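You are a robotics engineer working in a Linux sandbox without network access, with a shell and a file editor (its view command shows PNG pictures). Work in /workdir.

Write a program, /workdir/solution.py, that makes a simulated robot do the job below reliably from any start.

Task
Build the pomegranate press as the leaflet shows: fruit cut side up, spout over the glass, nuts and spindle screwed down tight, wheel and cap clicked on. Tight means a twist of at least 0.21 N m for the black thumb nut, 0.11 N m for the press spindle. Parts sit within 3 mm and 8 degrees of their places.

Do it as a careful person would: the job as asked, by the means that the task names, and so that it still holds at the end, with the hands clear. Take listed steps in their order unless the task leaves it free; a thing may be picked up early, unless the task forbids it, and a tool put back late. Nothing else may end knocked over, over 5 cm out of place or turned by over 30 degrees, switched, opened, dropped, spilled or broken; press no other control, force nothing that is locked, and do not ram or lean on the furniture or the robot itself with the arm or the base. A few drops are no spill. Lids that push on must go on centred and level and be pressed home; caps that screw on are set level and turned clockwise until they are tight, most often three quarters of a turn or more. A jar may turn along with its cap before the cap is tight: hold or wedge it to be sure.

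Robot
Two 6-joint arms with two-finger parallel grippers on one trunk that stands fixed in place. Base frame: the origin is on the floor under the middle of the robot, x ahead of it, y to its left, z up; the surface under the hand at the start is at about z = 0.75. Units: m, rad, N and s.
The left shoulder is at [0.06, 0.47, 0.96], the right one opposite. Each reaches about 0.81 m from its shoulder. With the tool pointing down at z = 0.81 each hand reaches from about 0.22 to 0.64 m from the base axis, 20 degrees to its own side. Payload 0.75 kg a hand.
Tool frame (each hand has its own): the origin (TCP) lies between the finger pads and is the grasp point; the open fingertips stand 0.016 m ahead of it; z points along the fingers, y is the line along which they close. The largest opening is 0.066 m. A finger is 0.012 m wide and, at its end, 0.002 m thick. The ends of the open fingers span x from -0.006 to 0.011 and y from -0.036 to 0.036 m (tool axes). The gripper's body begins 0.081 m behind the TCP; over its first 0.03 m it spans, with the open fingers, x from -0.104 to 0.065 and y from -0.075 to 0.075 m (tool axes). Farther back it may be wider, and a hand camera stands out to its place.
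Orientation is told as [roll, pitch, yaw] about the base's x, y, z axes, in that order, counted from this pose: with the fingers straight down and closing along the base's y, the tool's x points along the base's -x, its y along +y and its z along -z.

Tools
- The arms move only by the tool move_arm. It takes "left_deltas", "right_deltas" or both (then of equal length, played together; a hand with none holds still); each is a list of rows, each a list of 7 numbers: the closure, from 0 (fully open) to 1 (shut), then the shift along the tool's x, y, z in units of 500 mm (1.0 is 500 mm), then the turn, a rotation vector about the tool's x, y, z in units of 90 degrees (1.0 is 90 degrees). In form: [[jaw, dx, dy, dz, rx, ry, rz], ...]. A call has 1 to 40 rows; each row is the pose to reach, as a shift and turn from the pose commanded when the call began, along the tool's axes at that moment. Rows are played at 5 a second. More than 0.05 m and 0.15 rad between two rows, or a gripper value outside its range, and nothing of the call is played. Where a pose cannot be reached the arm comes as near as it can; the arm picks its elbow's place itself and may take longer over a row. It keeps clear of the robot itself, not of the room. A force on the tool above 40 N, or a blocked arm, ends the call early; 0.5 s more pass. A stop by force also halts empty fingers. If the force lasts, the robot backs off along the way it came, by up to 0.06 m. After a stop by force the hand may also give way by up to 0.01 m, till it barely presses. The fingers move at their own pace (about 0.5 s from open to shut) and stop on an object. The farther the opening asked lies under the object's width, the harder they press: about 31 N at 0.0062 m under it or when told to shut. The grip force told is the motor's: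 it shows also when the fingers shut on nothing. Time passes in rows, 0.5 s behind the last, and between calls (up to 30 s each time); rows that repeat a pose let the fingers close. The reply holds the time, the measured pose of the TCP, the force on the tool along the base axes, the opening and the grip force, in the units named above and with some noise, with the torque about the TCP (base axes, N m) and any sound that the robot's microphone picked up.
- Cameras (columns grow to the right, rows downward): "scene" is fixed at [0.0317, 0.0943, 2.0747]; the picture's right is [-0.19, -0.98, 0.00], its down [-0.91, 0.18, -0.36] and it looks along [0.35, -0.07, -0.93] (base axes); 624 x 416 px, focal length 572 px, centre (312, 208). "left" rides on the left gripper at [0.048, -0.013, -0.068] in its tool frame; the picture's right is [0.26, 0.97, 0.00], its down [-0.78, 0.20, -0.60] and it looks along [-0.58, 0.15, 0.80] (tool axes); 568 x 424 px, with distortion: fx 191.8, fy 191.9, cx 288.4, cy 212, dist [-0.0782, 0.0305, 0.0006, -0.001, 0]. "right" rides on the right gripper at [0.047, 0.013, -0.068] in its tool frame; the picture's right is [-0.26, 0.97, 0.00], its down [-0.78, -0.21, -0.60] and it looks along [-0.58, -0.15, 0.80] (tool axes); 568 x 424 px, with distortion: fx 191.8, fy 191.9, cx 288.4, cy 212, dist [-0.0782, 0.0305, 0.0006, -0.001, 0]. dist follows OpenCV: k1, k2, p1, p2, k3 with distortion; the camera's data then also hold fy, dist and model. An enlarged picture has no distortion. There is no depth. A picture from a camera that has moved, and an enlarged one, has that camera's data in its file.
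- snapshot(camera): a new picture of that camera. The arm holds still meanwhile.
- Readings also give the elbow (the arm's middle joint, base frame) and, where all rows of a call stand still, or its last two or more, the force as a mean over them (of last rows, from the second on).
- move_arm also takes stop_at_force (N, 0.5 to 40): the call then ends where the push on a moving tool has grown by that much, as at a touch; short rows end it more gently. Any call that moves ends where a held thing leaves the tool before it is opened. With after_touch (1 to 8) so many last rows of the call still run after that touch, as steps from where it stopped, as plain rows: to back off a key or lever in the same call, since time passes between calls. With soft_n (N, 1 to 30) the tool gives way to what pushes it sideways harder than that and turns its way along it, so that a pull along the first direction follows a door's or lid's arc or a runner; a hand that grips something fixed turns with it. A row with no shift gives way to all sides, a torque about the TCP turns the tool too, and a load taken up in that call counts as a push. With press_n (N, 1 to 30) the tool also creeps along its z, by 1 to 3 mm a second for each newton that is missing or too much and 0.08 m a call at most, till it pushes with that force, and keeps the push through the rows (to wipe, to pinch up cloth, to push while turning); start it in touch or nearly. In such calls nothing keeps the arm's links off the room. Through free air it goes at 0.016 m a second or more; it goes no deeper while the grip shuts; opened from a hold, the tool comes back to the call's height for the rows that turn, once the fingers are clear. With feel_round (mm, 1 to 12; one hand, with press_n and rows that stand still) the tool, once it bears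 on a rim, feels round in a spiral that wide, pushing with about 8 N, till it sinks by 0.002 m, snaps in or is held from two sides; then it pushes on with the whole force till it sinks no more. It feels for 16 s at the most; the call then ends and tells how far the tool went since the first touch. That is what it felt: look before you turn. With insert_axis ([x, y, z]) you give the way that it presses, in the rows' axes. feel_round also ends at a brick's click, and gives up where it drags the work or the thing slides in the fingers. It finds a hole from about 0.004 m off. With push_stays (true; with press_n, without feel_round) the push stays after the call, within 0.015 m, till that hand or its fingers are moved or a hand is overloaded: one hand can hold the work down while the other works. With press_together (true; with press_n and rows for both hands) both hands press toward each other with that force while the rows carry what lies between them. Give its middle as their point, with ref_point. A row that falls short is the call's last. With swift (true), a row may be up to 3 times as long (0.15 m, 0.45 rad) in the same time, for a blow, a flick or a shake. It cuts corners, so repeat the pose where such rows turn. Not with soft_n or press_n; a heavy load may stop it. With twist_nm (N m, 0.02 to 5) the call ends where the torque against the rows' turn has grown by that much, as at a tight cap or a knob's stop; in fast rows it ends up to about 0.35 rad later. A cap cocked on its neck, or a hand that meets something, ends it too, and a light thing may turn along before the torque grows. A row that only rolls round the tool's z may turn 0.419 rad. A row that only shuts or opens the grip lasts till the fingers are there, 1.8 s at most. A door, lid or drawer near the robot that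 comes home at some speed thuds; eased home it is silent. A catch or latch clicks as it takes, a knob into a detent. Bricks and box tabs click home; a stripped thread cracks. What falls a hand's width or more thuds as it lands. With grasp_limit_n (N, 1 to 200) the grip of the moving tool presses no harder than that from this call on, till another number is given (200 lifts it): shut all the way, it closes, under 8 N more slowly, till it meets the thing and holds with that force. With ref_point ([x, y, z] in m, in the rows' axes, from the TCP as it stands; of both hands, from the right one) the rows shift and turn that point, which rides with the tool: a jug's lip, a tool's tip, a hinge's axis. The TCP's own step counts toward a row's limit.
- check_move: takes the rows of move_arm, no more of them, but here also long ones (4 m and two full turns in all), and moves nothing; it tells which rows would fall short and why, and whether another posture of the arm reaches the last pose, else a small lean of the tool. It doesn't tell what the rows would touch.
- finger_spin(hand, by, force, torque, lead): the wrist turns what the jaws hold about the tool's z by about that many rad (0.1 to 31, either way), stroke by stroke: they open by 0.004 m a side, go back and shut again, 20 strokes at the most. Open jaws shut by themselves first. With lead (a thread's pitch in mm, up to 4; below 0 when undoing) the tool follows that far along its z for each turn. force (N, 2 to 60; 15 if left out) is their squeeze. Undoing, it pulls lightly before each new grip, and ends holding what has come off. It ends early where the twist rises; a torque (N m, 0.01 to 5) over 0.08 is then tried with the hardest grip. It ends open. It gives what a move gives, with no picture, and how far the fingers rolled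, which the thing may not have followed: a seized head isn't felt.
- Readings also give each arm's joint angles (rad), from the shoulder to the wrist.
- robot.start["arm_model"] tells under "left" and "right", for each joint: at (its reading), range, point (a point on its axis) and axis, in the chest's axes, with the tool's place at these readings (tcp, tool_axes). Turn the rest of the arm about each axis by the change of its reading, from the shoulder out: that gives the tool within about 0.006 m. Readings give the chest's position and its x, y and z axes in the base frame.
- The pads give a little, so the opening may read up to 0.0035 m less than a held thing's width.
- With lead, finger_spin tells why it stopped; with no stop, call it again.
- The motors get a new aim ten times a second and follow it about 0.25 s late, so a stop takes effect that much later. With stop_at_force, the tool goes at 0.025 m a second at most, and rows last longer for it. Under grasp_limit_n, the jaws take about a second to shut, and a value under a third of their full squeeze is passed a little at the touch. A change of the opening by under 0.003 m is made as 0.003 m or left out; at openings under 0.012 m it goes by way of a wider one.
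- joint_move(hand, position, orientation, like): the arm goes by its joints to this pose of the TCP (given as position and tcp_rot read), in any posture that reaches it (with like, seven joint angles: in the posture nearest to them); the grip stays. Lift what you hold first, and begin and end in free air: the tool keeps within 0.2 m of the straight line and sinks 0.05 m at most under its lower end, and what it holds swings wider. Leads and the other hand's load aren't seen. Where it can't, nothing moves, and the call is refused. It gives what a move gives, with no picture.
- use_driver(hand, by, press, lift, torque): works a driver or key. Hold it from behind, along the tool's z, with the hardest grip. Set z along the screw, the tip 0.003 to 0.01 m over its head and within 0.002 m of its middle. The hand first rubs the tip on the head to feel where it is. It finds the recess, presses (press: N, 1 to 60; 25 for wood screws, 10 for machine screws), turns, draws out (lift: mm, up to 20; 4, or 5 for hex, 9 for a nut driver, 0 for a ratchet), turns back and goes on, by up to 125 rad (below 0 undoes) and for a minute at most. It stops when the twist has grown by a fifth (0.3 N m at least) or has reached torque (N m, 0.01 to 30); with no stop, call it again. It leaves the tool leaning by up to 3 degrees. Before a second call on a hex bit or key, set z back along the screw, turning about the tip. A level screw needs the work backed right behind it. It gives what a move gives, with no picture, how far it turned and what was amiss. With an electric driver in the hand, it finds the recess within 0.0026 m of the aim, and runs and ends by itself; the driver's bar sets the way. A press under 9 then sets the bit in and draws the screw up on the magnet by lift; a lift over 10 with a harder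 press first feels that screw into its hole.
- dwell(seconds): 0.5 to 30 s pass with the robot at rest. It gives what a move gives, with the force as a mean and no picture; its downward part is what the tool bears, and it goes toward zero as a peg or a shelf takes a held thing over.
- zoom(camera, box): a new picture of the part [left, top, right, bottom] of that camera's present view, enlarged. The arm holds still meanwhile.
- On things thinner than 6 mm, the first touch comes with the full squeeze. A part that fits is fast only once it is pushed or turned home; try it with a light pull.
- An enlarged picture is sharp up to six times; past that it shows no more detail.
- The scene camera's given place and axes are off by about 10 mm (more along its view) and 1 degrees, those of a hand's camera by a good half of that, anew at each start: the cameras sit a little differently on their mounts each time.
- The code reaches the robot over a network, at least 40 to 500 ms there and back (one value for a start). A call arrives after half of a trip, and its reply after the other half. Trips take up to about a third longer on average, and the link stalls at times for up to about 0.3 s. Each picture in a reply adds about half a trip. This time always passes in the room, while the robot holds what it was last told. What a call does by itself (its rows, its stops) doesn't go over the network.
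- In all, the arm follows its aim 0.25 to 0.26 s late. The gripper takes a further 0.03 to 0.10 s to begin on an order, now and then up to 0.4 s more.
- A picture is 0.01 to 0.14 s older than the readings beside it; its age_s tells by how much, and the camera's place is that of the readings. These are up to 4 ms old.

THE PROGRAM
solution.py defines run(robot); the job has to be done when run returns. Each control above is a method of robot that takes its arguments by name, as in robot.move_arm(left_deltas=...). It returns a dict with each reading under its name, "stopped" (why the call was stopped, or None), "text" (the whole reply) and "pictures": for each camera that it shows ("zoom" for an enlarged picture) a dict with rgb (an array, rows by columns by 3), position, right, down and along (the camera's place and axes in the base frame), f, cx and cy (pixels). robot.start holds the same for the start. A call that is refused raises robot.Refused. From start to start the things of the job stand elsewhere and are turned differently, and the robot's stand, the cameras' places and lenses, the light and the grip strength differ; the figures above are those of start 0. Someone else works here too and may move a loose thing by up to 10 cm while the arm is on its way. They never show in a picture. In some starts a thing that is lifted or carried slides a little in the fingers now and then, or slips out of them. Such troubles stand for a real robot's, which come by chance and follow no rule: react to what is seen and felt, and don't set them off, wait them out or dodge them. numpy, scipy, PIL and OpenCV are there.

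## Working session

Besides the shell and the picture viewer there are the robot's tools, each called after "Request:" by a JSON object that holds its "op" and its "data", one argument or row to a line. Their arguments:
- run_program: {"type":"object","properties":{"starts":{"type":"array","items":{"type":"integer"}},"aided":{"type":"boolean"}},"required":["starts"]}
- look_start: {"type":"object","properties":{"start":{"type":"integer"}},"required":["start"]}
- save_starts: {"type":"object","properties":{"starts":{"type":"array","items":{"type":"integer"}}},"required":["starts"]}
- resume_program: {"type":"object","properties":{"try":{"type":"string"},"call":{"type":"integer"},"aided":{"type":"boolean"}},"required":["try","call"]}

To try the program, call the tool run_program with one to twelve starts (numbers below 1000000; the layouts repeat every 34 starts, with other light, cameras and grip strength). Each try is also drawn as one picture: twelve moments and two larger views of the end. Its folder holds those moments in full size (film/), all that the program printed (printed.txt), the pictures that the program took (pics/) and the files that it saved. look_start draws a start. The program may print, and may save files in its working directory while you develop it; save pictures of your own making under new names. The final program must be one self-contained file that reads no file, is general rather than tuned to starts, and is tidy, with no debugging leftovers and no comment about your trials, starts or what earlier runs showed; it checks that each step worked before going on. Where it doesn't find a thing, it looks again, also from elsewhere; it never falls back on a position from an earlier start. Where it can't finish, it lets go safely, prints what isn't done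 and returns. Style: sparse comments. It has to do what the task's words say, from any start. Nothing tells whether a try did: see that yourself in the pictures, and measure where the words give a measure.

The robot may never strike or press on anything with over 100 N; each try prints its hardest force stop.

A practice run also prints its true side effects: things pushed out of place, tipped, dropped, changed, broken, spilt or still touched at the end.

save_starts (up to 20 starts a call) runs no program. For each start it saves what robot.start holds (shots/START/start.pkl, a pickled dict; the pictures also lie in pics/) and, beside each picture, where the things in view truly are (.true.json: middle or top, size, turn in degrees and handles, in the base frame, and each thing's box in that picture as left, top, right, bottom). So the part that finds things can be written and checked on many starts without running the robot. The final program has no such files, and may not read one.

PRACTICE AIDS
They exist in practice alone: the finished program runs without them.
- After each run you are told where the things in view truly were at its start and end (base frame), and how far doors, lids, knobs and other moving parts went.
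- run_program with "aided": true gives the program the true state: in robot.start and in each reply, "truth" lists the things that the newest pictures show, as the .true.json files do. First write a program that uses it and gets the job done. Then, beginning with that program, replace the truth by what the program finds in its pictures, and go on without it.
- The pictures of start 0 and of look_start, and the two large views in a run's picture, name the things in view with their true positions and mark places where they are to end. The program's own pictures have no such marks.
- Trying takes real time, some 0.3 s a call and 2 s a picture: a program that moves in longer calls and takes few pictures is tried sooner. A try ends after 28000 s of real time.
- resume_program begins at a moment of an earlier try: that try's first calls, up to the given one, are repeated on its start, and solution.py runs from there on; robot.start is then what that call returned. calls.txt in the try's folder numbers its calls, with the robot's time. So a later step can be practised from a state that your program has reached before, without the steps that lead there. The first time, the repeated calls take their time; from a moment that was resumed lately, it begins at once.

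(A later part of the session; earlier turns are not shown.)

Request:
{"op": "run_program", "data": {
  "starts": [158,159,160,161,162,163,164,165,166,167,168,169]
}}

```text
start 158: the program ran to its end; ended at 2211 s after 1227 calls; force stops 0; side effects: none; picture: runs/061_start158/film.png
truly, at the start (base frame, m): red press base middle [0.452, -0.05, 0.846], turned -90.0 degrees; small juice glass middle [0.277, -0.138, 0.771], turned -35.0 degrees; small steel strainer middle [0.291, 0.0, 0.761], turned 117.0 degrees; steel juice pan middle [0.469, 0.153, 0.76], turned -99.0 degrees; white drain disc middle [0.355, 0.318, 0.754], turned -69.0 degrees; pomegranate half middle [0.311, 0.217, 0.763], turned -17.0 degrees; perforated press basket middle [0.608, 0.258, 0.775], turned 15.0 degrees; black press plate middle [0.337, 0.127, 0.765], turned 97.0 degrees; red crossbar middle [0.361, -0.26, 0.763], turned -83.0 degrees; press column middle [0.506, -0.207, 0.83], turned -91.0 degrees; brass washer middle [0.453, -0.221, 0.77], turned -91.0 degrees; press column middle [0.505, -0.262, 0.83], turned -91.0 degrees; brass washer middle [0.451, -0.281, 0.77], turned -91.0 degrees; black thumb nut middle [0.588, -0.152, 0.758], turned 92.0 degrees; black thumb nut middle [0.282, -0.227, 0.758], turned -90.0 degrees; press spindle middle [0.584, -0.27, 0.762], turned 173.0 degrees
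truly, at the end (base frame, m): red press base middle [0.3, -0.009, 0.846], turned -88.0 degrees; small juice glass middle [0.245, -0.01, 0.787], turned -14.0 degrees; small steel strainer middle [0.245, -0.011, 0.806], turned 109.0 degrees; steel juice pan middle [0.311, -0.01, 0.832], turned -88.0 degrees; white drain disc middle [0.329, -0.008, 0.83], turned -83.0 degrees; pomegranate half middle [0.329, -0.008, 0.848], turned -16.0 degrees; perforated press basket middle [0.328, -0.007, 0.851], turned 15.0 degrees; black press plate middle [0.328, -0.008, 0.877], turned 113.0 degrees; red crossbar middle [0.329, -0.008, 0.919], turned -88.0 degrees; press column middle [0.331, -0.08, 0.836], turned -95.0 degrees; brass washer middle [0.326, 0.064, 0.922], turned -108.0 degrees; press column middle [0.326, 0.063, 0.836], turned -132.0 degrees; brass washer middle [0.331, -0.08, 0.922], turned -89.0 degrees; black thumb nut middle [0.331, -0.08, 0.932], turned 95.0 degrees; black thumb nut middle [0.326, 0.063, 0.932], turned -179.0 degrees; black hand wheel middle [0.329, -0.008, 0.959], turned -123.0 degrees
The press is built.

start 159: the program ran to its end; ended at 2259 s after 1261 calls; force stops 0; side effects: none; picture: runs/061_start159/film.png
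truly, at the start (base frame, m): red press base middle [0.456, 0.098, 0.846], turned -94.0 degrees; small juice glass middle [0.401, 0.288, 0.771], turned -161.0 degrees; small steel strainer middle [0.293, 0.137, 0.761], turned 142.0 degrees; steel juice pan middle [0.522, 0.28, 0.76], turned 95.0 degrees; white drain disc middle [0.552, 0.439, 0.754], turned 32.0 degrees; pomegranate half middle [0.307, 0.441, 0.763], turned 147.0 degrees; perforated press basket middle [0.404, 0.45, 0.775], turned -8.0 degrees; black press plate middle [0.274, 0.265, 0.765], turned 150.0 degrees; red crossbar middle [0.441, -0.122, 0.763], turned -96.0 degrees; press column middle [0.583, -0.062, 0.83], turned -96.0 degrees; brass washer middle [0.529, -0.071, 0.77], turned -96.0 degrees; press column middle [0.577, -0.117, 0.83], turned -96.0 degrees; brass washer middle [0.522, -0.131, 0.77], turned -96.0 degrees; black thumb nut middle [0.356, -0.054, 0.758], turned -139.0 degrees; black thumb nut middle [0.328, -0.126, 0.758], turned 142.0 degrees; press spindle middle [0.461, -0.249, 0.762], turned -68.0 degrees
truly, at the end (base frame, m): red press base middle [0.294, 0.073, 0.846], turned -90.0 degrees; small juice glass middle [0.239, 0.074, 0.787], turned -24.0 degrees; small steel strainer middle [0.239, 0.074, 0.806], turned 136.0 degrees; steel juice pan middle [0.306, 0.073, 0.832], turned -90.0 degrees; pomegranate half middle [0.323, 0.072, 0.848], turned -166.0 degrees; perforated press basket middle [0.323, 0.072, 0.851], turned -8.0 degrees; black press plate middle [0.321, 0.072, 0.877], turned 150.0 degrees; red crossbar middle [0.323, 0.073, 0.919], turned -91.0 degrees; press column middle [0.322, 0.0, 0.836], turned -99.0 degrees; brass washer middle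 [0.322, 0.001, 0.922], turned -68.0 degrees; press column middle [0.323, 0.145, 0.836], turned -113.0 degrees; brass washer middle [0.323, 0.145, 0.922], turned -90.0 degrees; black thumb nut middle [0.322, 0.001, 0.932], turned -153.0 degrees; black thumb nut middle [0.323, 0.145, 0.932], turned 132.0 degrees; press spindle middle [0.323, 0.073, 0.926], turned -60.0 degrees; black hand wheel middle [0.323, 0.073, 0.959], turned -171.0 degrees
Setback with the glass: the glass is not where it was
Setback with the glass: the glass does not sit right
Setback with the cap: the cap has not clicked on
The press is built.

start 160: the program ran to its end; ended at 2246 s after 1175 calls; force stops 0; side effects: none; picture: runs/061_start160/film.png
truly, at the start (base frame, m): red press base middle [0.507, 0.103, 0.846], turned -93.0 degrees; small juice glass middle [0.318, 0.11, 0.771], turned 167.0 degrees; small steel strainer middle [0.315, -0.079, 0.761], turned 112.0 degrees; steel juice pan middle [0.533, 0.304, 0.76], turned -88.0 degrees; white drain disc middle [0.346, 0.202, 0.754], turned -117.0 degrees; pomegranate half middle [0.405, 0.371, 0.763], turned 122.0 degrees; perforated press basket middle [0.671, 0.444, 0.775], turned 31.0 degrees; black press plate middle [0.503, 0.409, 0.765], turned 107.0 degrees; red crossbar middle [0.454, -0.109, 0.763], turned 89.0 degrees; press column middle [0.579, -0.059, 0.83], turned -82.0 degrees; brass washer middle [0.529, -0.081, 0.77], turned -82.0 degrees; press column middle [0.587, -0.113, 0.83], turned -82.0 degrees; brass washer middle [0.537, -0.14, 0.77], turned -82.0 degrees; black thumb nut middle [0.395, -0.043, 0.758], turned 122.0 degrees; black thumb nut middle [0.382, -0.116, 0.758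], turned 92.0 degrees; press spindle middle [0.645, -0.083, 0.762], turned 49.0 degrees
truly, at the end (base frame, m): red press base middle [0.342, 0.089, 0.846], turned -90.0 degrees; small juice glass middle [0.287, 0.089, 0.787], turned 165.0 degrees; small steel strainer middle [0.288, 0.09, 0.806], turned 127.0 degrees; steel juice pan middle [0.354, 0.089, 0.832], turned -90.0 degrees; white drain disc middle [0.371, 0.089, 0.83], turned 3.0 degrees; pomegranate half middle [0.371, 0.088, 0.848], turned 119.0 degrees; perforated press basket middle [0.371, 0.09, 0.851], turned 31.0 degrees; black press plate middle [0.37, 0.089, 0.877], turned 106.0 degrees; red crossbar middle [0.371, 0.089, 0.919], turned 89.0 degrees; press column middle [0.372, 0.16, 0.836], turned -16.0 degrees; brass washer middle [0.371, 0.017, 0.922], turned -67.0 degrees; press column middle [0.37, 0.017, 0.836], turned -61.0 degrees; black thumb nut middle [0.37, 0.016, 0.932], turned 132.0 degrees; black thumb nut middle [0.371, 0.16, 0.932], turned 53.0 degrees; black hand wheel middle [0.371, 0.089, 0.959], turned -155.0 degrees; red centre cap middle [0.371, 0.089, 0.97], turned 17.0 degrees
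Setback with the nut: the nut is not where it was
The press is built.

start 161: the program ran to its end; ended at 2400 s after 1503 calls; force stops 0; side effects: none; picture: runs/061_start161/film.png
truly, at the start (base frame, m): red press base middle [0.519, -0.053, 0.846], turned -100.0 degrees; small juice glass middle [0.374, 0.034, 0.771], turned 159.0 degrees; small steel strainer middle [0.37, -0.074, 0.761], turned -20.0 degrees; steel juice pan middle [0.581, 0.132, 0.76], turned -97.0 degrees; white drain disc middle [0.36, 0.314, 0.754], turned 156.0 degrees; pomegranate half middle [0.326, 0.157, 0.763], turned 71.0 degrees; perforated press basket middle [0.51, 0.314, 0.775], turned 88.0 degrees; black press plate middle [0.46, 0.202, 0.765], turned -98.0 degrees; red crossbar middle [0.416, -0.277, 0.763], turned -96.0 degrees; press column middle [0.615, -0.233, 0.83], turned -112.0 degrees; brass washer middle [0.56, -0.227, 0.77], turned -112.0 degrees; press column middle [0.594, -0.284, 0.83], turned -112.0 degrees; brass washer middle [0.538, -0.283, 0.77], turned -112.0 degrees; black thumb nut middle [0.357, -0.154, 0.758], turned 105.0 degrees; black thumb nut middle [0.296, -0.255, 0.758], turned -95.0 degrees; press spindle middle [0.503, -0.384, 0.765], turned -132.0 degrees
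truly, at the end (base frame, m): red press base middle [0.346, -0.049, 0.846], turned -95.0 degrees; small juice glass middle [0.292, -0.046, 0.787], turned 142.0 degrees; small steel strainer middle [0.291, -0.046, 0.806], turned -25.0 degrees; steel juice pan middle [0.358, -0.05, 0.832], turned -95.0 degrees; white drain disc middle [0.374, -0.052, 0.83], turned 169.0 degrees; pomegranate half middle [0.375, -0.052, 0.848], turned 130.0 degrees; perforated press basket middle [0.374, -0.052, 0.851], turned 97.0 degrees; black press plate middle [0.374, -0.052, 0.877], turned -88.0 degrees; red crossbar middle [0.375, -0.051, 0.919], turned -95.0 degrees; press column middle [0.381, 0.02, 0.836], turned -42.0 degrees; brass washer middle [0.368, -0.124, 0.922], turned -116.0 degrees; press column middle [0.368, -0.123, 0.836], turned -105.0 degrees; black thumb nut middle [0.381, 0.02, 0.932], turned 44.0 degrees; black thumb nut middle [0.369, -0.123, 0.932], turned -111.0 degrees; press spindle middle [0.375, -0.051, 0.926], turned 170.0 degrees; black hand wheel middle [0.375, -0.051, 0.959], turned -122.0 degrees
Setback with the glass: the strainer is not where it was
Setback with the column: the column has left the fingers
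The press is built.

start 162: the program ran to its end; ended at 2043 s after 1229 calls; force stops 0; side effects: none; picture: runs/061_start162/film.png
truly, at the start (base frame, m): red press base middle [0.506, -0.062, 0.846], turned -82.0 degrees; small juice glass middle [0.323, -0.02, 0.771], turned -69.0 degrees; small steel strainer middle [0.339, -0.101, 0.761], turned -100.0 degrees; steel juice pan middle [0.554, 0.128, 0.76], turned -88.0 degrees; white drain disc middle [0.462, 0.277, 0.754], turned -47.0 degrees; pomegranate half middle [0.369, 0.114, 0.763], turned -170.0 degrees; perforated press basket middle [0.59, 0.274, 0.775], turned 138.0 degrees; black press plate middle [0.333, 0.205, 0.765], turned -130.0 degrees; red crossbar middle [0.417, -0.302, 0.763], turned -83.0 degrees; press column middle [0.544, -0.219, 0.83], turned -92.0 degrees; brass washer middle [0.49, -0.232, 0.77], turned -92.0 degrees; press column middle [0.541, -0.274, 0.83], turned -92.0 degrees; brass washer middle [0.488, -0.292, 0.77], turned -92.0 degrees; black thumb nut middle [0.288, -0.232, 0.758], turned 94.0 degrees; black thumb nut middle [0.36, -0.183, 0.758], turned -1.0 degrees; press spindle middle [0.58, -0.302, 0.764], turned -40.0 degrees
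truly, at the end (base frame, m): red press base middle [0.349, -0.04, 0.846], turned -90.0 degrees; small juice glass middle [0.294, -0.039, 0.787], turned -70.0 degrees; small steel strainer middle [0.294, -0.039, 0.806], turned -117.0 degrees; steel juice pan middle [0.361, -0.04, 0.832], turned -92.0 degrees; white drain disc middle [0.378, -0.041, 0.83], turned -47.0 degrees; pomegranate half middle [0.381, -0.044, 0.848], turned -166.0 degrees; perforated press basket middle [0.379, -0.042, 0.851], turned 138.0 degrees; black press plate middle [0.38, -0.044, 0.877], turned -82.0 degrees; red crossbar middle [0.377, -0.04, 0.919], turned -90.0 degrees; brass washer middle [0.378, 0.032, 0.922], turned -91.0 degrees; press column middle [0.378, 0.033, 0.836], turned -126.0 degrees; brass washer middle [0.377, -0.112, 0.922], turned -66.0 degrees; black thumb nut middle [0.377, 0.032, 0.932], turned 8.0 degrees; black thumb nut middle [0.377, -0.112, 0.932], turned -13.0 degrees; black hand wheel middle [0.377, -0.04, 0.959], turned 38.0 degrees; red centre cap middle [0.377, -0.04, 0.97], turned 144.0 degrees
The press is built.

start 163: the program ran to its end; ended at 2081 s after 1388 calls; force stops 0; side effects: none; picture: runs/061_start163/film.png
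truly, at the start (base frame, m): red press base middle [0.504, -0.072, 0.846], turned -91.0 degrees; small juice glass middle [0.307, 0.104, 0.771], turned -144.0 degrees; small steel strainer middle [0.385, 0.172, 0.761], turned -19.0 degrees; steel juice pan middle [0.582, 0.1, 0.76], turned -93.0 degrees; white drain disc middle [0.457, 0.071, 0.754], turned 0.0 degrees; pomegranate half middle [0.342, 0.284, 0.763], turned 45.0 degrees; perforated press basket middle [0.577, 0.225, 0.775], turned 144.0 degrees; black press plate middle [0.473, 0.219, 0.765], turned -154.0 degrees; red crossbar middle [0.439, -0.305, 0.763], turned -107.0 degrees; press column middle [0.658, -0.234, 0.83], turned -100.0 degrees; brass washer middle [0.603, -0.239, 0.77], turned -100.0 degrees; press column middle [0.648, -0.288, 0.83], turned -100.0 degrees; brass washer middle [0.593, -0.298, 0.77], turned -100.0 degrees; black thumb nut middle [0.317, -0.237, 0.758], turned 169.0 degrees; black thumb nut middle [0.353, -0.149, 0.758], turned 79.0 degrees; press spindle middle [0.635, -0.142, 0.762], turned 180.0 degrees
truly, at the end (base frame, m): red press base middle [0.346, -0.038, 0.846], turned -90.0 degrees; small juice glass middle [0.292, -0.038, 0.787], turned -145.0 degrees; small steel strainer middle [0.292, -0.039, 0.806], turned -19.0 degrees; steel juice pan middle [0.358, -0.037, 0.832], turned -90.0 degrees; white drain disc middle [0.376, -0.038, 0.83], turned -2.0 degrees; pomegranate half middle [0.376, -0.038, 0.848], turned 90.0 degrees; perforated press basket middle [0.375, -0.038, 0.851], turned 144.0 degrees; black press plate middle [0.374, -0.039, 0.877], turned -154.0 degrees; red crossbar middle [0.374, -0.037, 0.919], turned -90.0 degrees; press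 column middle [0.374, -0.11, 0.836], turned -113.0 degrees; brass washer middle [0.375, -0.11, 0.922], turned -70.0 degrees; press column middle [0.375, 0.034, 0.836], turned -128.0 degrees; black thumb nut middle [0.375, -0.11, 0.932], turned 156.0 degrees; black thumb nut middle [0.375, 0.034, 0.932], turned 18.0 degrees; black hand wheel middle [0.374, -0.037, 0.959], turned -22.0 degrees; red centre cap middle [0.374, -0.037, 0.97], turned -102.0 degrees
The press is built.

start 164: the program ran to its end; ended at 2089 s after 1369 calls; force stops 0; side effects: none; picture: runs/061_start164/film.png
truly, at the start (base frame, m): red press base middle [0.511, 0.178, 0.846], turned -92.0 degrees; small juice glass middle [0.303, 0.279, 0.771], turned 116.0 degrees; small steel strainer middle [0.393, 0.383, 0.761], turned -98.0 degrees; steel juice pan middle [0.581, 0.366, 0.76], turned -77.0 degrees; white drain disc middle [0.647, 0.236, 0.754], turned -4.0 degrees; pomegranate half middle [0.362, 0.523, 0.763], turned 118.0 degrees; perforated press basket middle [0.577, 0.5, 0.775], turned -55.0 degrees; black press plate middle [0.464, 0.508, 0.765], turned -102.0 degrees; red crossbar middle [0.412, -0.051, 0.763], turned -91.0 degrees; press column middle [0.558, 0.036, 0.83], turned -82.0 degrees; brass washer middle [0.507, 0.014, 0.77], turned -82.0 degrees; press column middle [0.565, -0.018, 0.83], turned -82.0 degrees; brass washer middle [0.515, -0.045, 0.77], turned -82.0 degrees; black thumb nut middle [0.323, 0.15, 0.758], turned 16.0 degrees; black thumb nut middle [0.309, 0.07, 0.758], turned -18.0 degrees; press spindle middle [0.614, -0.146, 0.762], turned 45.0 degrees
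truly, at the end (base frame, m): red press base middle [0.445, 0.171, 0.846], turned -89.0 degrees; small juice glass middle [0.39, 0.169, 0.787], turned 116.0 degrees; small steel strainer middle [0.39, 0.17, 0.806], turned -97.0 degrees; steel juice pan middle [0.457, 0.171, 0.832], turned -89.0 degrees; white drain disc middle [0.473, 0.17, 0.83], turned -49.0 degrees; pomegranate half middle [0.473, 0.172, 0.848], turned 118.0 degrees; perforated press basket middle [0.473, 0.171, 0.851], turned -55.0 degrees; black press plate middle [0.473, 0.172, 0.877], turned -101.0 degrees; red crossbar middle [0.474, 0.17, 0.919], turned -89.0 degrees; press column middle [0.472, 0.243, 0.836], turned -37.0 degrees; brass washer middle [0.475, 0.099, 0.922], turned -35.0 degrees; press column middle [0.474, 0.1, 0.836], turned -51.0 degrees; brass washer middle [0.473, 0.243, 0.922], turned -80.0 degrees; black thumb nut middle [0.474, 0.099, 0.932], turned -36.0 degrees; black thumb nut middle [0.473, 0.243, 0.932], turned -27.0 degrees; press spindle middle [0.474, 0.17, 0.926], turned 71.0 degrees
Setback with the disc: the disc is not where it was
The press is built.

start 165: the program ran to its end; ended at 1922 s after 1397 calls; force stops 0; side effects: none; picture: runs/061_start165/film.png
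truly, at the start (base frame, m): red press base middle [0.459, 0.085, 0.846], turned -6.0 degrees; small juice glass middle [0.451, 0.324, 0.771], turned 26.0 degrees; small steel strainer middle [0.31, 0.117, 0.761], turned -96.0 degrees; steel juice pan middle [0.602, 0.298, 0.76], turned -175.0 degrees; white drain disc middle [0.419, 0.236, 0.754], turned -171.0 degrees; pomegranate half middle [0.341, 0.366, 0.763], turned 49.0 degrees; perforated press basket middle [0.714, 0.378, 0.775], turned -65.0 degrees; black press plate middle [0.544, 0.431, 0.765], turned -74.0 degrees; red crossbar middle [0.429, -0.137, 0.763], turned -84.0 degrees; press column middle [0.545, -0.06, 0.83], turned -90.0 degrees; brass washer middle [0.492, -0.075, 0.77], turned -90.0 degrees; press column middle [0.545, -0.115, 0.83], turned -90.0 degrees; brass washer middle [0.492, -0.135, 0.77], turned -90.0 degrees; black thumb nut middle [0.344, -0.132, 0.758], turned -35.0 degrees; black thumb nut middle [0.64, -0.054, 0.758], turned -23.0 degrees; press spindle middle [0.421, -0.259, 0.762], turned 174.0 degrees
truly, at the end (base frame, m): red press base middle [0.354, 0.074, 0.846], turned 11.0 degrees; small steel strainer middle [0.364, 0.02, 0.806], turned -84.0 degrees; steel juice pan middle [0.352, 0.086, 0.832], turned 11.0 degrees; white drain disc middle [0.348, 0.102, 0.83], turned -161.0 degrees; pomegranate half middle [0.349, 0.103, 0.848], turned 46.0 degrees; perforated press basket middle [0.35, 0.102, 0.851], turned -56.0 degrees; black press plate middle [0.349, 0.102, 0.877], turned -79.0 degrees; red crossbar middle [0.348, 0.102, 0.919], turned 11.0 degrees; press column middle [0.419, 0.115, 0.836], turned -136.0 degrees; press column middle [0.278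, 0.088, 0.836], turned -102.0 degrees; brass washer middle [0.419, 0.115, 0.922], turned -53.0 degrees; black thumb nut middle [0.278, 0.087, 0.932], turned -71.0 degrees; black thumb nut middle [0.419, 0.116, 0.932], turned -11.0 degrees; press spindle middle [0.348, 0.102, 0.926], turned -166.0 degrees; black hand wheel middle [0.348, 0.102, 0.959], turned 5.0 degrees; red centre cap middle [0.348, 0.102, 0.97], turned 51.0 degrees
The press is built.

start 166: the program ran to its end; ended at 2545 s after 1372 calls; force stops 0; side effects: none; picture: runs/061_start166/film.png
truly, at the start (base frame, m): red press base middle [0.507, 0.116, 0.846], turned -92.0 degrees; small juice glass middle [0.354, 0.208, 0.771], turned 67.0 degrees; small steel strainer middle [0.357, 0.121, 0.761], turned -115.0 degrees; steel juice pan middle [0.619, 0.294, 0.76], turned -93.0 degrees; white drain disc middle [0.474, 0.331, 0.754], turned -96.0 degrees; pomegranate half middle [0.353, 0.343, 0.763], turned -73.0 degrees; perforated press basket middle [0.568, 0.459, 0.775], turned 74.0 degrees; black press plate middle [0.402, 0.437, 0.765], turned -33.0 degrees; red crossbar middle [0.406, -0.121, 0.763], turned -89.0 degrees; press column middle [0.54, -0.044, 0.83], turned -87.0 degrees; brass washer middle [0.488, -0.062, 0.77], turned -87.0 degrees; press column middle [0.543, -0.099, 0.83], turned -87.0 degrees; brass washer middle [0.491, -0.122, 0.77], turned -87.0 degrees; black thumb nut middle [0.337, -0.257, 0.758], turned 0.0 degrees; black thumb nut middle [0.354, -0.083, 0.758], turned 84.0 degrees; press spindle middle [0.454, -0.165, 0.764], turned 148.0 degrees
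truly, at the end (base frame, m): red press base middle [0.349, 0.098, 0.846], turned -90.0 degrees; small juice glass middle [0.295, 0.098, 0.787], turned 67.0 degrees; small steel strainer middle [0.295, 0.099, 0.806], turned -128.0 degrees; steel juice pan middle [0.36, 0.098, 0.832], turned -89.0 degrees; white drain disc middle [0.378, 0.098, 0.83], turned -93.0 degrees; pomegranate half middle [0.378, 0.099, 0.848], turned -71.0 degrees; perforated press basket middle [0.377, 0.099, 0.851], turned 75.0 degrees; black press plate middle [0.377, 0.1, 0.877], turned -32.0 degrees; red crossbar middle [0.378, 0.099, 0.919], turned -90.0 degrees; press column middle [0.377, 0.171, 0.836], turned -135.0 degrees; press column middle [0.379, 0.027, 0.836], turned -68.0 degrees; black thumb nut middle [0.378, 0.027, 0.932], turned 84.0 degrees; black thumb nut middle [0.377, 0.171, 0.932], turned 73.0 degrees; press spindle middle [0.378, 0.099, 0.926], turned -87.0 degrees; black hand wheel middle [0.378, 0.099, 0.959], turned 134.0 degrees; red centre cap middle [0.642, -0.047, 0.757], turned -44.0 degrees
Setback with the cap: the cap is not where it was
Setback with the cap: the cap cannot be taken where it seems to be
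Setback with the cap: the cap is not where it was
Setback with the cap: the cap cannot be taken where it seems to be
Setback with the cap: the cap is not to be seen
Setback with the cap: the cap is not where it was
Setback with the cap: the cap cannot be taken where it seems to be
Not done: cap

start 167: the program ran to its end; ended at 2330 s after 1242 calls; force stops 0; side effects: none; picture: runs/061_start167/film.png
truly, at the start (base frame, m): red press base middle [0.476, 0.083, 0.846], turned 92.0 degrees; small juice glass middle [0.637, 0.174, 0.771], turned 89.0 degrees; small steel strainer middle [0.333, 0.184, 0.761], turned -62.0 degrees; steel juice pan middle [0.566, 0.291, 0.76], turned -51.0 degrees; white drain disc middle [0.406, 0.325, 0.754], turned -176.0 degrees; pomegranate half middle [0.346, 0.415, 0.763], turned 35.0 degrees; perforated press basket middle [0.577, 0.435, 0.775], turned 16.0 degrees; black press plate middle [0.477, 0.452, 0.765], turned -63.0 degrees; red crossbar middle [0.42, -0.121, 0.763], turned -90.0 degrees; press column middle [0.552, -0.08, 0.83], turned -86.0 degrees; brass washer middle [0.5, -0.098, 0.77], turned -86.0 degrees; press column middle [0.556, -0.135, 0.83], turned -86.0 degrees; brass washer middle [0.505, -0.158, 0.77], turned -86.0 degrees; black thumb nut middle [0.423, -0.257, 0.758], turned 170.0 degrees; black thumb nut middle [0.363, -0.117, 0.758], turned 136.0 degrees; press spindle middle [0.609, -0.212, 0.764], turned 57.0 degrees
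truly, at the end (base frame, m): red press base middle [0.358, 0.034, 0.846], turned 89.0 degrees; small juice glass middle [0.413, 0.033, 0.787], turned -17.0 degrees; small steel strainer middle [0.413, 0.033, 0.806], turned -63.0 degrees; steel juice pan middle [0.347, 0.033, 0.832], turned 89.0 degrees; white drain disc middle [0.33, 0.034, 0.83], turned -180.0 degrees; pomegranate half middle [0.33, 0.034, 0.848], turned 33.0 degrees; perforated press basket middle [0.33, 0.033, 0.851], turned 17.0 degrees; black press plate middle [0.329, 0.033, 0.877], turned -64.0 degrees; red crossbar middle [0.33, 0.035, 0.919], turned 89.0 degrees; press column middle [0.331, 0.106, 0.836], turned -115.0 degrees; brass washer middle [0.331, 0.106, 0.922], turned -91.0 degrees; press column middle [0.328, -0.038, 0.836], turned -128.0 degrees; black thumb nut middle [0.329, -0.038, 0.932], turned 158.0 degrees; black thumb nut middle [0.331, 0.106, 0.932], turned 108.0 degrees; black hand wheel middle [0.33, 0.035, 0.959], turned 146.0 degrees; red centre cap middle [0.33, 0.035, 0.97], turned -90.0 degrees
Setback with the crossbar: the crossbar has left the fingers
The press is built.

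start 168: the program ran to its end; ended at 2210 s after 1567 calls; force stops 0; side effects: none; picture: runs/061_start168/film.png
truly, at the start (base frame, m): red press base middle [0.5, -0.06, 0.846], turned -91.0 degrees; small juice glass middle [0.348, 0.056, 0.771], turned -65.0 degrees; small steel strainer middle [0.265, 0.033, 0.761], turned -54.0 degrees; steel juice pan middle [0.501, 0.103, 0.76], turned -93.0 degrees; white drain disc middle [0.463, 0.323, 0.754], turned -90.0 degrees; pomegranate half middle [0.34, 0.143, 0.763], turned -170.0 degrees; perforated press basket middle [0.618, 0.219, 0.775], turned -50.0 degrees; black press plate middle [0.442, 0.237, 0.765], turned -73.0 degrees; red crossbar middle [0.374, -0.276, 0.763], turned -95.0 degrees; press column middle [0.495, -0.21, 0.83], turned -90.0 degrees; brass washer middle [0.442, -0.225, 0.77], turned -90.0 degrees; press column middle [0.495, -0.265, 0.83], turned -90.0 degrees; brass washer middle [0.442, -0.285, 0.77], turned -90.0 degrees; black thumb nut middle [0.364, -0.078, 0.758], turned 50.0 degrees; black thumb nut middle [0.563, -0.23, 0.758], turned 93.0 degrees; press spindle middle [0.364, -0.417, 0.761], turned -152.0 degrees
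truly, at the end (base frame, m): red press base middle [0.295, -0.036, 0.846], turned -91.0 degrees; small juice glass middle [0.241, -0.035, 0.787], turned -67.0 degrees; small steel strainer middle [0.242, -0.035, 0.806], turned -55.0 degrees; steel juice pan middle [0.307, -0.036, 0.832], turned -91.0 degrees; white drain disc middle [0.324, -0.035, 0.83], turned -114.0 degrees; pomegranate half middle [0.324, -0.036, 0.848], turned -159.0 degrees; perforated press basket middle [0.323, -0.037, 0.851], turned -52.0 degrees; black press plate middle [0.323, -0.037, 0.877], turned -72.0 degrees; red crossbar middle [0.324, -0.035, 0.919], turned 89.0 degrees; press column middle [0.323, -0.108, 0.836], turned -83.0 degrees; brass washer middle [0.325, 0.037, 0.922], turned -91.0 degrees; press column middle [0.325, 0.036, 0.836], turned -130.0 degrees; brass washer middle [0.323, -0.108, 0.922], turned -91.0 degrees; black thumb nut middle [0.323, -0.108, 0.932], turned 36.0 degrees; black thumb nut middle [0.325, 0.036, 0.932], turned 94.0 degrees; press spindle middle [0.324, -0.035, 0.926], turned 174.0 degrees
Setback with the basket: the basket has left the fingers
Setback with the crossbar: the crossbar has left the fingers
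The press is built.

start 169: the program ran to its end; ended at 2322 s after 1313 calls; force stops 0; side effects: none; picture: runs/061_start169/film.png
truly, at the start (base frame, m): red press base middle [0.491, -0.017, 0.846], turned -92.0 degrees; small juice glass middle [0.438, 0.129, 0.771], turned -88.0 degrees; small steel strainer middle [0.344, -0.081, 0.761], turned -62.0 degrees; steel juice pan middle [0.543, 0.151, 0.76], turned -86.0 degrees; white drain disc middle [0.666, 0.293, 0.754], turned -149.0 degrees; pomegranate half middle [0.314, 0.285, 0.763], turned 81.0 degrees; perforated press basket middle [0.389, 0.371, 0.775], turned -88.0 degrees; black press plate middle [0.523, 0.331, 0.765], turned 169.0 degrees; red crossbar middle [0.402, -0.288, 0.763], turned 86.0 degrees; press column middle [0.545, -0.16, 0.83], turned -90.0 degrees; brass washer middle [0.492, -0.175, 0.77], turned -90.0 degrees; press column middle [0.545, -0.215, 0.83], turned -90.0 degrees; brass washer middle [0.492, -0.235, 0.77], turned -90.0 degrees; black thumb nut middle [0.678, -0.28, 0.758], turned 91.0 degrees; black thumb nut middle [0.613, -0.129, 0.758], turned -179.0 degrees; press spindle middle [0.455, -0.365, 0.762], turned -19.0 degrees
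truly, at the end (base frame, m): red press base middle [0.346, -0.028, 0.846], turned -94.0 degrees; small juice glass middle [0.291, -0.023, 0.787], turned -93.0 degrees; small steel strainer middle [0.291, -0.023, 0.806], turned -7.0 degrees; steel juice pan middle [0.357, -0.029, 0.832], turned -94.0 degrees; white drain disc middle [0.375, -0.03, 0.83], turned 131.0 degrees; pomegranate half middle [0.374, -0.031, 0.848], turned 138.0 degrees; perforated press basket middle [0.375, -0.031, 0.851], turned -94.0 degrees; black press plate middle [0.375, -0.031, 0.877], turned 180.0 degrees; red crossbar middle [0.375, -0.03, 0.919], turned 86.0 degrees; press column middle [0.369, -0.101, 0.836], turned -95.0 degrees; brass washer middle [0.368, -0.102, 0.922], turned -95.0 degrees; press column middle [0.38, 0.042, 0.836], turned -118.0 degrees; brass washer middle [0.38, 0.042, 0.922], turned -115.0 degrees; black thumb nut middle [0.369, -0.102, 0.932], turned 29.0 degrees; black thumb nut middle [0.379, 0.042, 0.932], turned 179.0 degrees; press spindle middle [0.375, -0.03, 0.926], turned -45.0 degrees
Setback with the wheel: the wheel does not sit right
The press is built.
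```

```bash
cd /workdir && ls runs | tail -30 && wc -l src/* solution.py && cat runs/061_start162/printed.txt && cat runs/061_start166/printed.txt
```

```text
057_start142
057_start143
057_start144
057_start145
057_start146
057_start147
058_start136
059_start147
060_start148
060_start149
060_start150
060_start151
060_start152
060_start153
060_start154
060_start155
060_start156
060_start157
061_start158
061_start159
061_start160
061_start161
061_start162
061_start163
061_start164
061_start165
061_start166
061_start167
061_start168
061_start169
   137 src/a_geom.py
   119 src/b_shapes.py
   209 src/c_models.py
   270 src/d_vision.py
   386 src/e_arm.py
   224 src/f_plan.py
   321 src/g_survey.py
   298 src/h_cell.py
   367 src/i_skills.py
   196 src/j1_drag.py
   186 src/j2_fit.py
    65 src/j3_screw.py
   198 src/k_job.py
  2932 solution.py
  5908 total
The press is built.
Setback with the cap: the cap is not where it was
Setback with the cap: the cap cannot be taken where it seems to be
Setback with the cap: the cap is not where it was
Setback with the cap: the cap cannot be taken where it seems to be
Setback with the cap: the cap is not to be seen
Setback with the cap: the cap is not where it was
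Setback with the cap: the cap cannot be taken where it seems to be
Not done: cap
```

```bash
cd /workdir && cat src/k_job.py
```

```text
# ---------------------------------------------------------------- the job

class Seat:
    """A part's place on the base, and how far above where it is let go it begins to engage (mm).

    `over` names the parts on which it is centred, wherever they have come to sit; a `loose` seat does not centre it.
    A part that clicks on rests `click` too high till it is pressed home.
    """

    def __init__(self, name, at, rise, over=(), loose=False, thread=None, click=0):
        self.name, self.at, self.rise = name, np.array(at) * MM, rise * MM
        self.over, self.loose, self.thread, self.click = over, loose, thread, click * MM
        self.guides, self.part, self.slack = [], None, max(2.8, rise / 30) * MM
        self.steps = self.setbacks = 0

    def pose(self):
        centres = [thing.pose[:2, 3] for thing in self.guides] + [self.at[:2]]
        return frame((*np.mean(centres, 0), self.at[2]))

    def start(self):
        """Where the part is let go: in its place, at the start of its thread or on its catch."""
        return raised(self.pose(), self.thread.travel if self.thread else self.click)

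    @property
    def ringed(self):
        """Those of the guides that lie free till this part is round them."""
        return [thing for thing in self.guides if thing.seat.rise == 0]

    @property
    def herded(self):
        """Those of the guides that stand loose on the axis of the press."""
        return [thing for thing in self.guides if thing.seat.loose and not self.at[:2].any()]

    @property
    def tender(self):
        """The things that a part which feels for its way would push about."""
        return self.ringed + [t for thing in self.guides for inner in thing.seat.ringed for t in (inner, thing)]

    def is_filled(self):
        if self.part.parent is None or any(norm(thing.pose[:2, 3] - self.at[:2]) > 2.7 * MM for thing in self.ringed):
            return False
        return norm(self.part.pose[:2, 3] - self.at[:2]) < 3.5 * MM


def seats():
    return [Seat("glass", (0, RING_Y, 15.8), 4.2, loose=True),
            Seat("strainer", (0, RING_Y, 45.8), 12, ["glass"], loose=True),
            Seat("pan", (0, 0, 72), 7),
            Seat("disc", (0, 0, 76), 7, ["pan"]),
            Seat("fruit", (0, 0, 85), 0, ["disc"], loose=True),
            Seat("basket", (0, 0, 76), 36, ["disc", "fruit"], loose=True),
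            Seat("plate", (0, 0, 112), 14.2, ["basket"], loose=True),
            *[Seat("column", (x, 0, 15.8), 176.4) for x in (-ROD_X, ROD_X)],
            Seat("crossbar", (0, 0, 155.8), 36.4),
            *[Seat("washer", (x, 0, 169.8), 22.4) for x in (-ROD_X, ROD_X)],
            *[Seat("nut", (x, 0, 173.8), 10.9, thread=Thread(7.5, 1.25, 0.3)) for x in (-ROD_X, ROD_X)],
            Seat("spindle", (0, 0, 144), 28, ["crossbar"], thread=Thread(10.2, 1.7, 0.18)),
            Seat("wheel", (0, 0, 198), 9, ["crossbar"], click=2),
            Seat("cap", (0, 0, 212.4), 4.8, ["wheel"], click=1.4)]


class Builder(Fastener):
    """Works through the leaflet's steps."""

    def __init__(self, robot):
        super().__init__(robot)
        self.to_do, self.done, self.sited = seats(), [], False

    def candidates(self, seat):
        """The thing that sits badly in a seat, or else the loose ones that fit it."""
        things = [t for t in self.named(seat.name) if t.parent is not self.base or t.seat is seat]
        if all(t.T is None for t in things):
            self.search(things[0])
        things = [t for t in things if t.parent is self.base] or [t for t in things if t.T is not None]
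        for thing in things:
            self.examine(thing)
            if thing.name in REVERSIBLE and lies(thing.T):
                self.choose_top(thing)
        return things

    def plan(self, seat):
        """The thing for a seat, the way to take it, and the spot where it changes hands or grip, if it has to."""
        random = np.random.default_rng(seat.steps)

        def best(source, target):
            ways = carries(self.arms, source, target)
            return sorted(ways, key=lambda way: way.price + 0.3 * seat.setbacks * random.normal())[:1]

        goal, options = self.base.T @ seat.start(), []
        ends = {t: (self.source(t), self.stances(t, goal, seat.rise + HOVER + 2 * MM, True)) for t in self.candidates(seat)}
        for thing, (source, target) in ends.items():
            options += [(way.price, thing, way, None) for way in best(source, target)]
        for thing, (source, target) in ends.items():
            for near, enough in ((MIDDLE, 4.5), (thing.T[:2, 3], 7), (goal[:2, 3], 9)):
                for spot in self.spots(thing, near) if all(option[0] > enough for option in options) else ():
                    stop = self.stances(thing, spot, 0.02)
                    for way in best(source, stop):
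                        onward = min([20 + 20 * norm(spot[:2, 3] - MIDDLE)] + [other.price for other in best(stop, target)])
                        options.append((1.3 + max(way.price, onward) + 0.3 * min(way.price, onward), thing, way, spot))
        if not options:
            loose = [thing for thing in ends if thing.parent is None]
            if loose and not any(self.clear_round(thing) for thing in loose):
                loose[0].lose("cannot be taken where it seems to be")
            raise Trouble(f"no way is found to bring the {seat.name} to its place")
        log(f"plan {seat.name} {sorted((round(float(o[0]), 1), o[3] is None) for o in options)[:4]}")  #DBG
        return min(options, key=lambda option: option[0])[1:]

    def install(self, seat):
        """Does the next piece of work on a seat; tells whether its part is in place for good."""
        seat.guides = [self.named(name)[0] for name in seat.over]
        if seat.part is not None and seat.part.parent is self.base:
            return self.screw_down(seat.part, seat) if seat.thread else self.click_on(seat.part, seat)
        for thing in self.named(seat.name):
            if thing.T is not None and thing.kind is not KINDS[seat.name]:
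                self.turn_over(thing)
                return False
        thing, way, spot = self.plan(seat)
        if spot is not None:
            self.move_over(way, thing, spot)
            return False
        self.pick(way.arm, thing, way.grip)
        thing.seat, seat.part, way.arm.clicked = seat, None, False
        self.fit_in(way.arm, seat, way.turn)
        self.put(way.arm, self.base)
        clicked = bool(seat.click) and way.arm.clicked
        excess = self.inspect(way.arm, thing, seat.pose() if clicked else seat.start())
        if not clicked and (abs(excess) > seat.slack or not self.centre(way.arm, thing, way.grip)):
            raise Trouble(f"the {thing.name} does not sit right")
        seat.part = thing
        return clicked or not (seat.click or seat.thread)

    def click_on(self, thing, seat):
        arm = self.push_home(thing)
        excess = self.inspect(arm, thing, seat.pose())
        if not arm.clicked and excess > seat.click / 2:
            seat.part = thing if excess < seat.click + seat.slack else None
            raise Trouble(f"the {thing.name} has not clicked on")
        return True

    def step(self):
        self.let_go()
        if self.rack is None:
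            return self.get_bearings()
        begun = any(t.seat is self.to_do[0] and t.parent is self.base for t in self.things)
        if self.done and not begun and not self.done[-1].is_filled():
            self.done[-1].part = None
            self.to_do.insert(0, self.done.pop())
        self.take_stock()
        if self.to_do[0].setbacks < 3:
            self.account_for([thing for thing in self.things if thing.dropped or not self.sited])
        too_far = self.headroom(self.base.T) < 0 and all(t.parent is not self.base for t in self.named("column"))
        self.sited = not too_far and (self.sited or self.to_do[0].setbacks > 2 or not self.shut_in(self.base.T))
        if not self.sited:
            self.sited = self.bring_base_nearer()
        elif not begun and self.to_do[0].steps < 12 and self.fetch_forward():
            return
        elif self.install(self.to_do[0]):
            self.done.append(self.to_do.pop(0))

    def build(self):
        while self.to_do and self.to_do[0].setbacks < 7 and self.to_do[0].steps < 20:
            seat = self.to_do[0]
            seat.steps += 1
            try:
                self.step()
            except (Trouble, self.robot.Refused) as trouble:
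                print(f"Setback with the {seat.name}: {trouble}")
                log("TROUBLE", trouble)  #DBG
                seat.setbacks += 1
            checkpoint(self)  #DBG

    def unload(self):
        """Lowers whatever is still held till it bears on something, and opens the hand."""
        for arm in self.arms:
            if arm.held is not None:
                self.sink(arm, raised(arm.T, TABLE - apply(arm.T, arm.load())[:, 2].min()), 0, 0.006, stop_at_force=18)
                self.put(arm, None)

    def stand_back(self):
        for action in (self.let_go, self.unload, self.make_room):
            try:
                action()
            except (Trouble, self.robot.Refused) as trouble:
                print(f"While standing back: {trouble}")


def run(robot):
    builder = Builder(robot)
    try:
        builder.build()
    finally:
        builder.stand_back()
    if builder.to_do:
        print("Not done:", ", ".join(seat.name for seat in builder.to_do))
    else:
        print("The press is built.")
```

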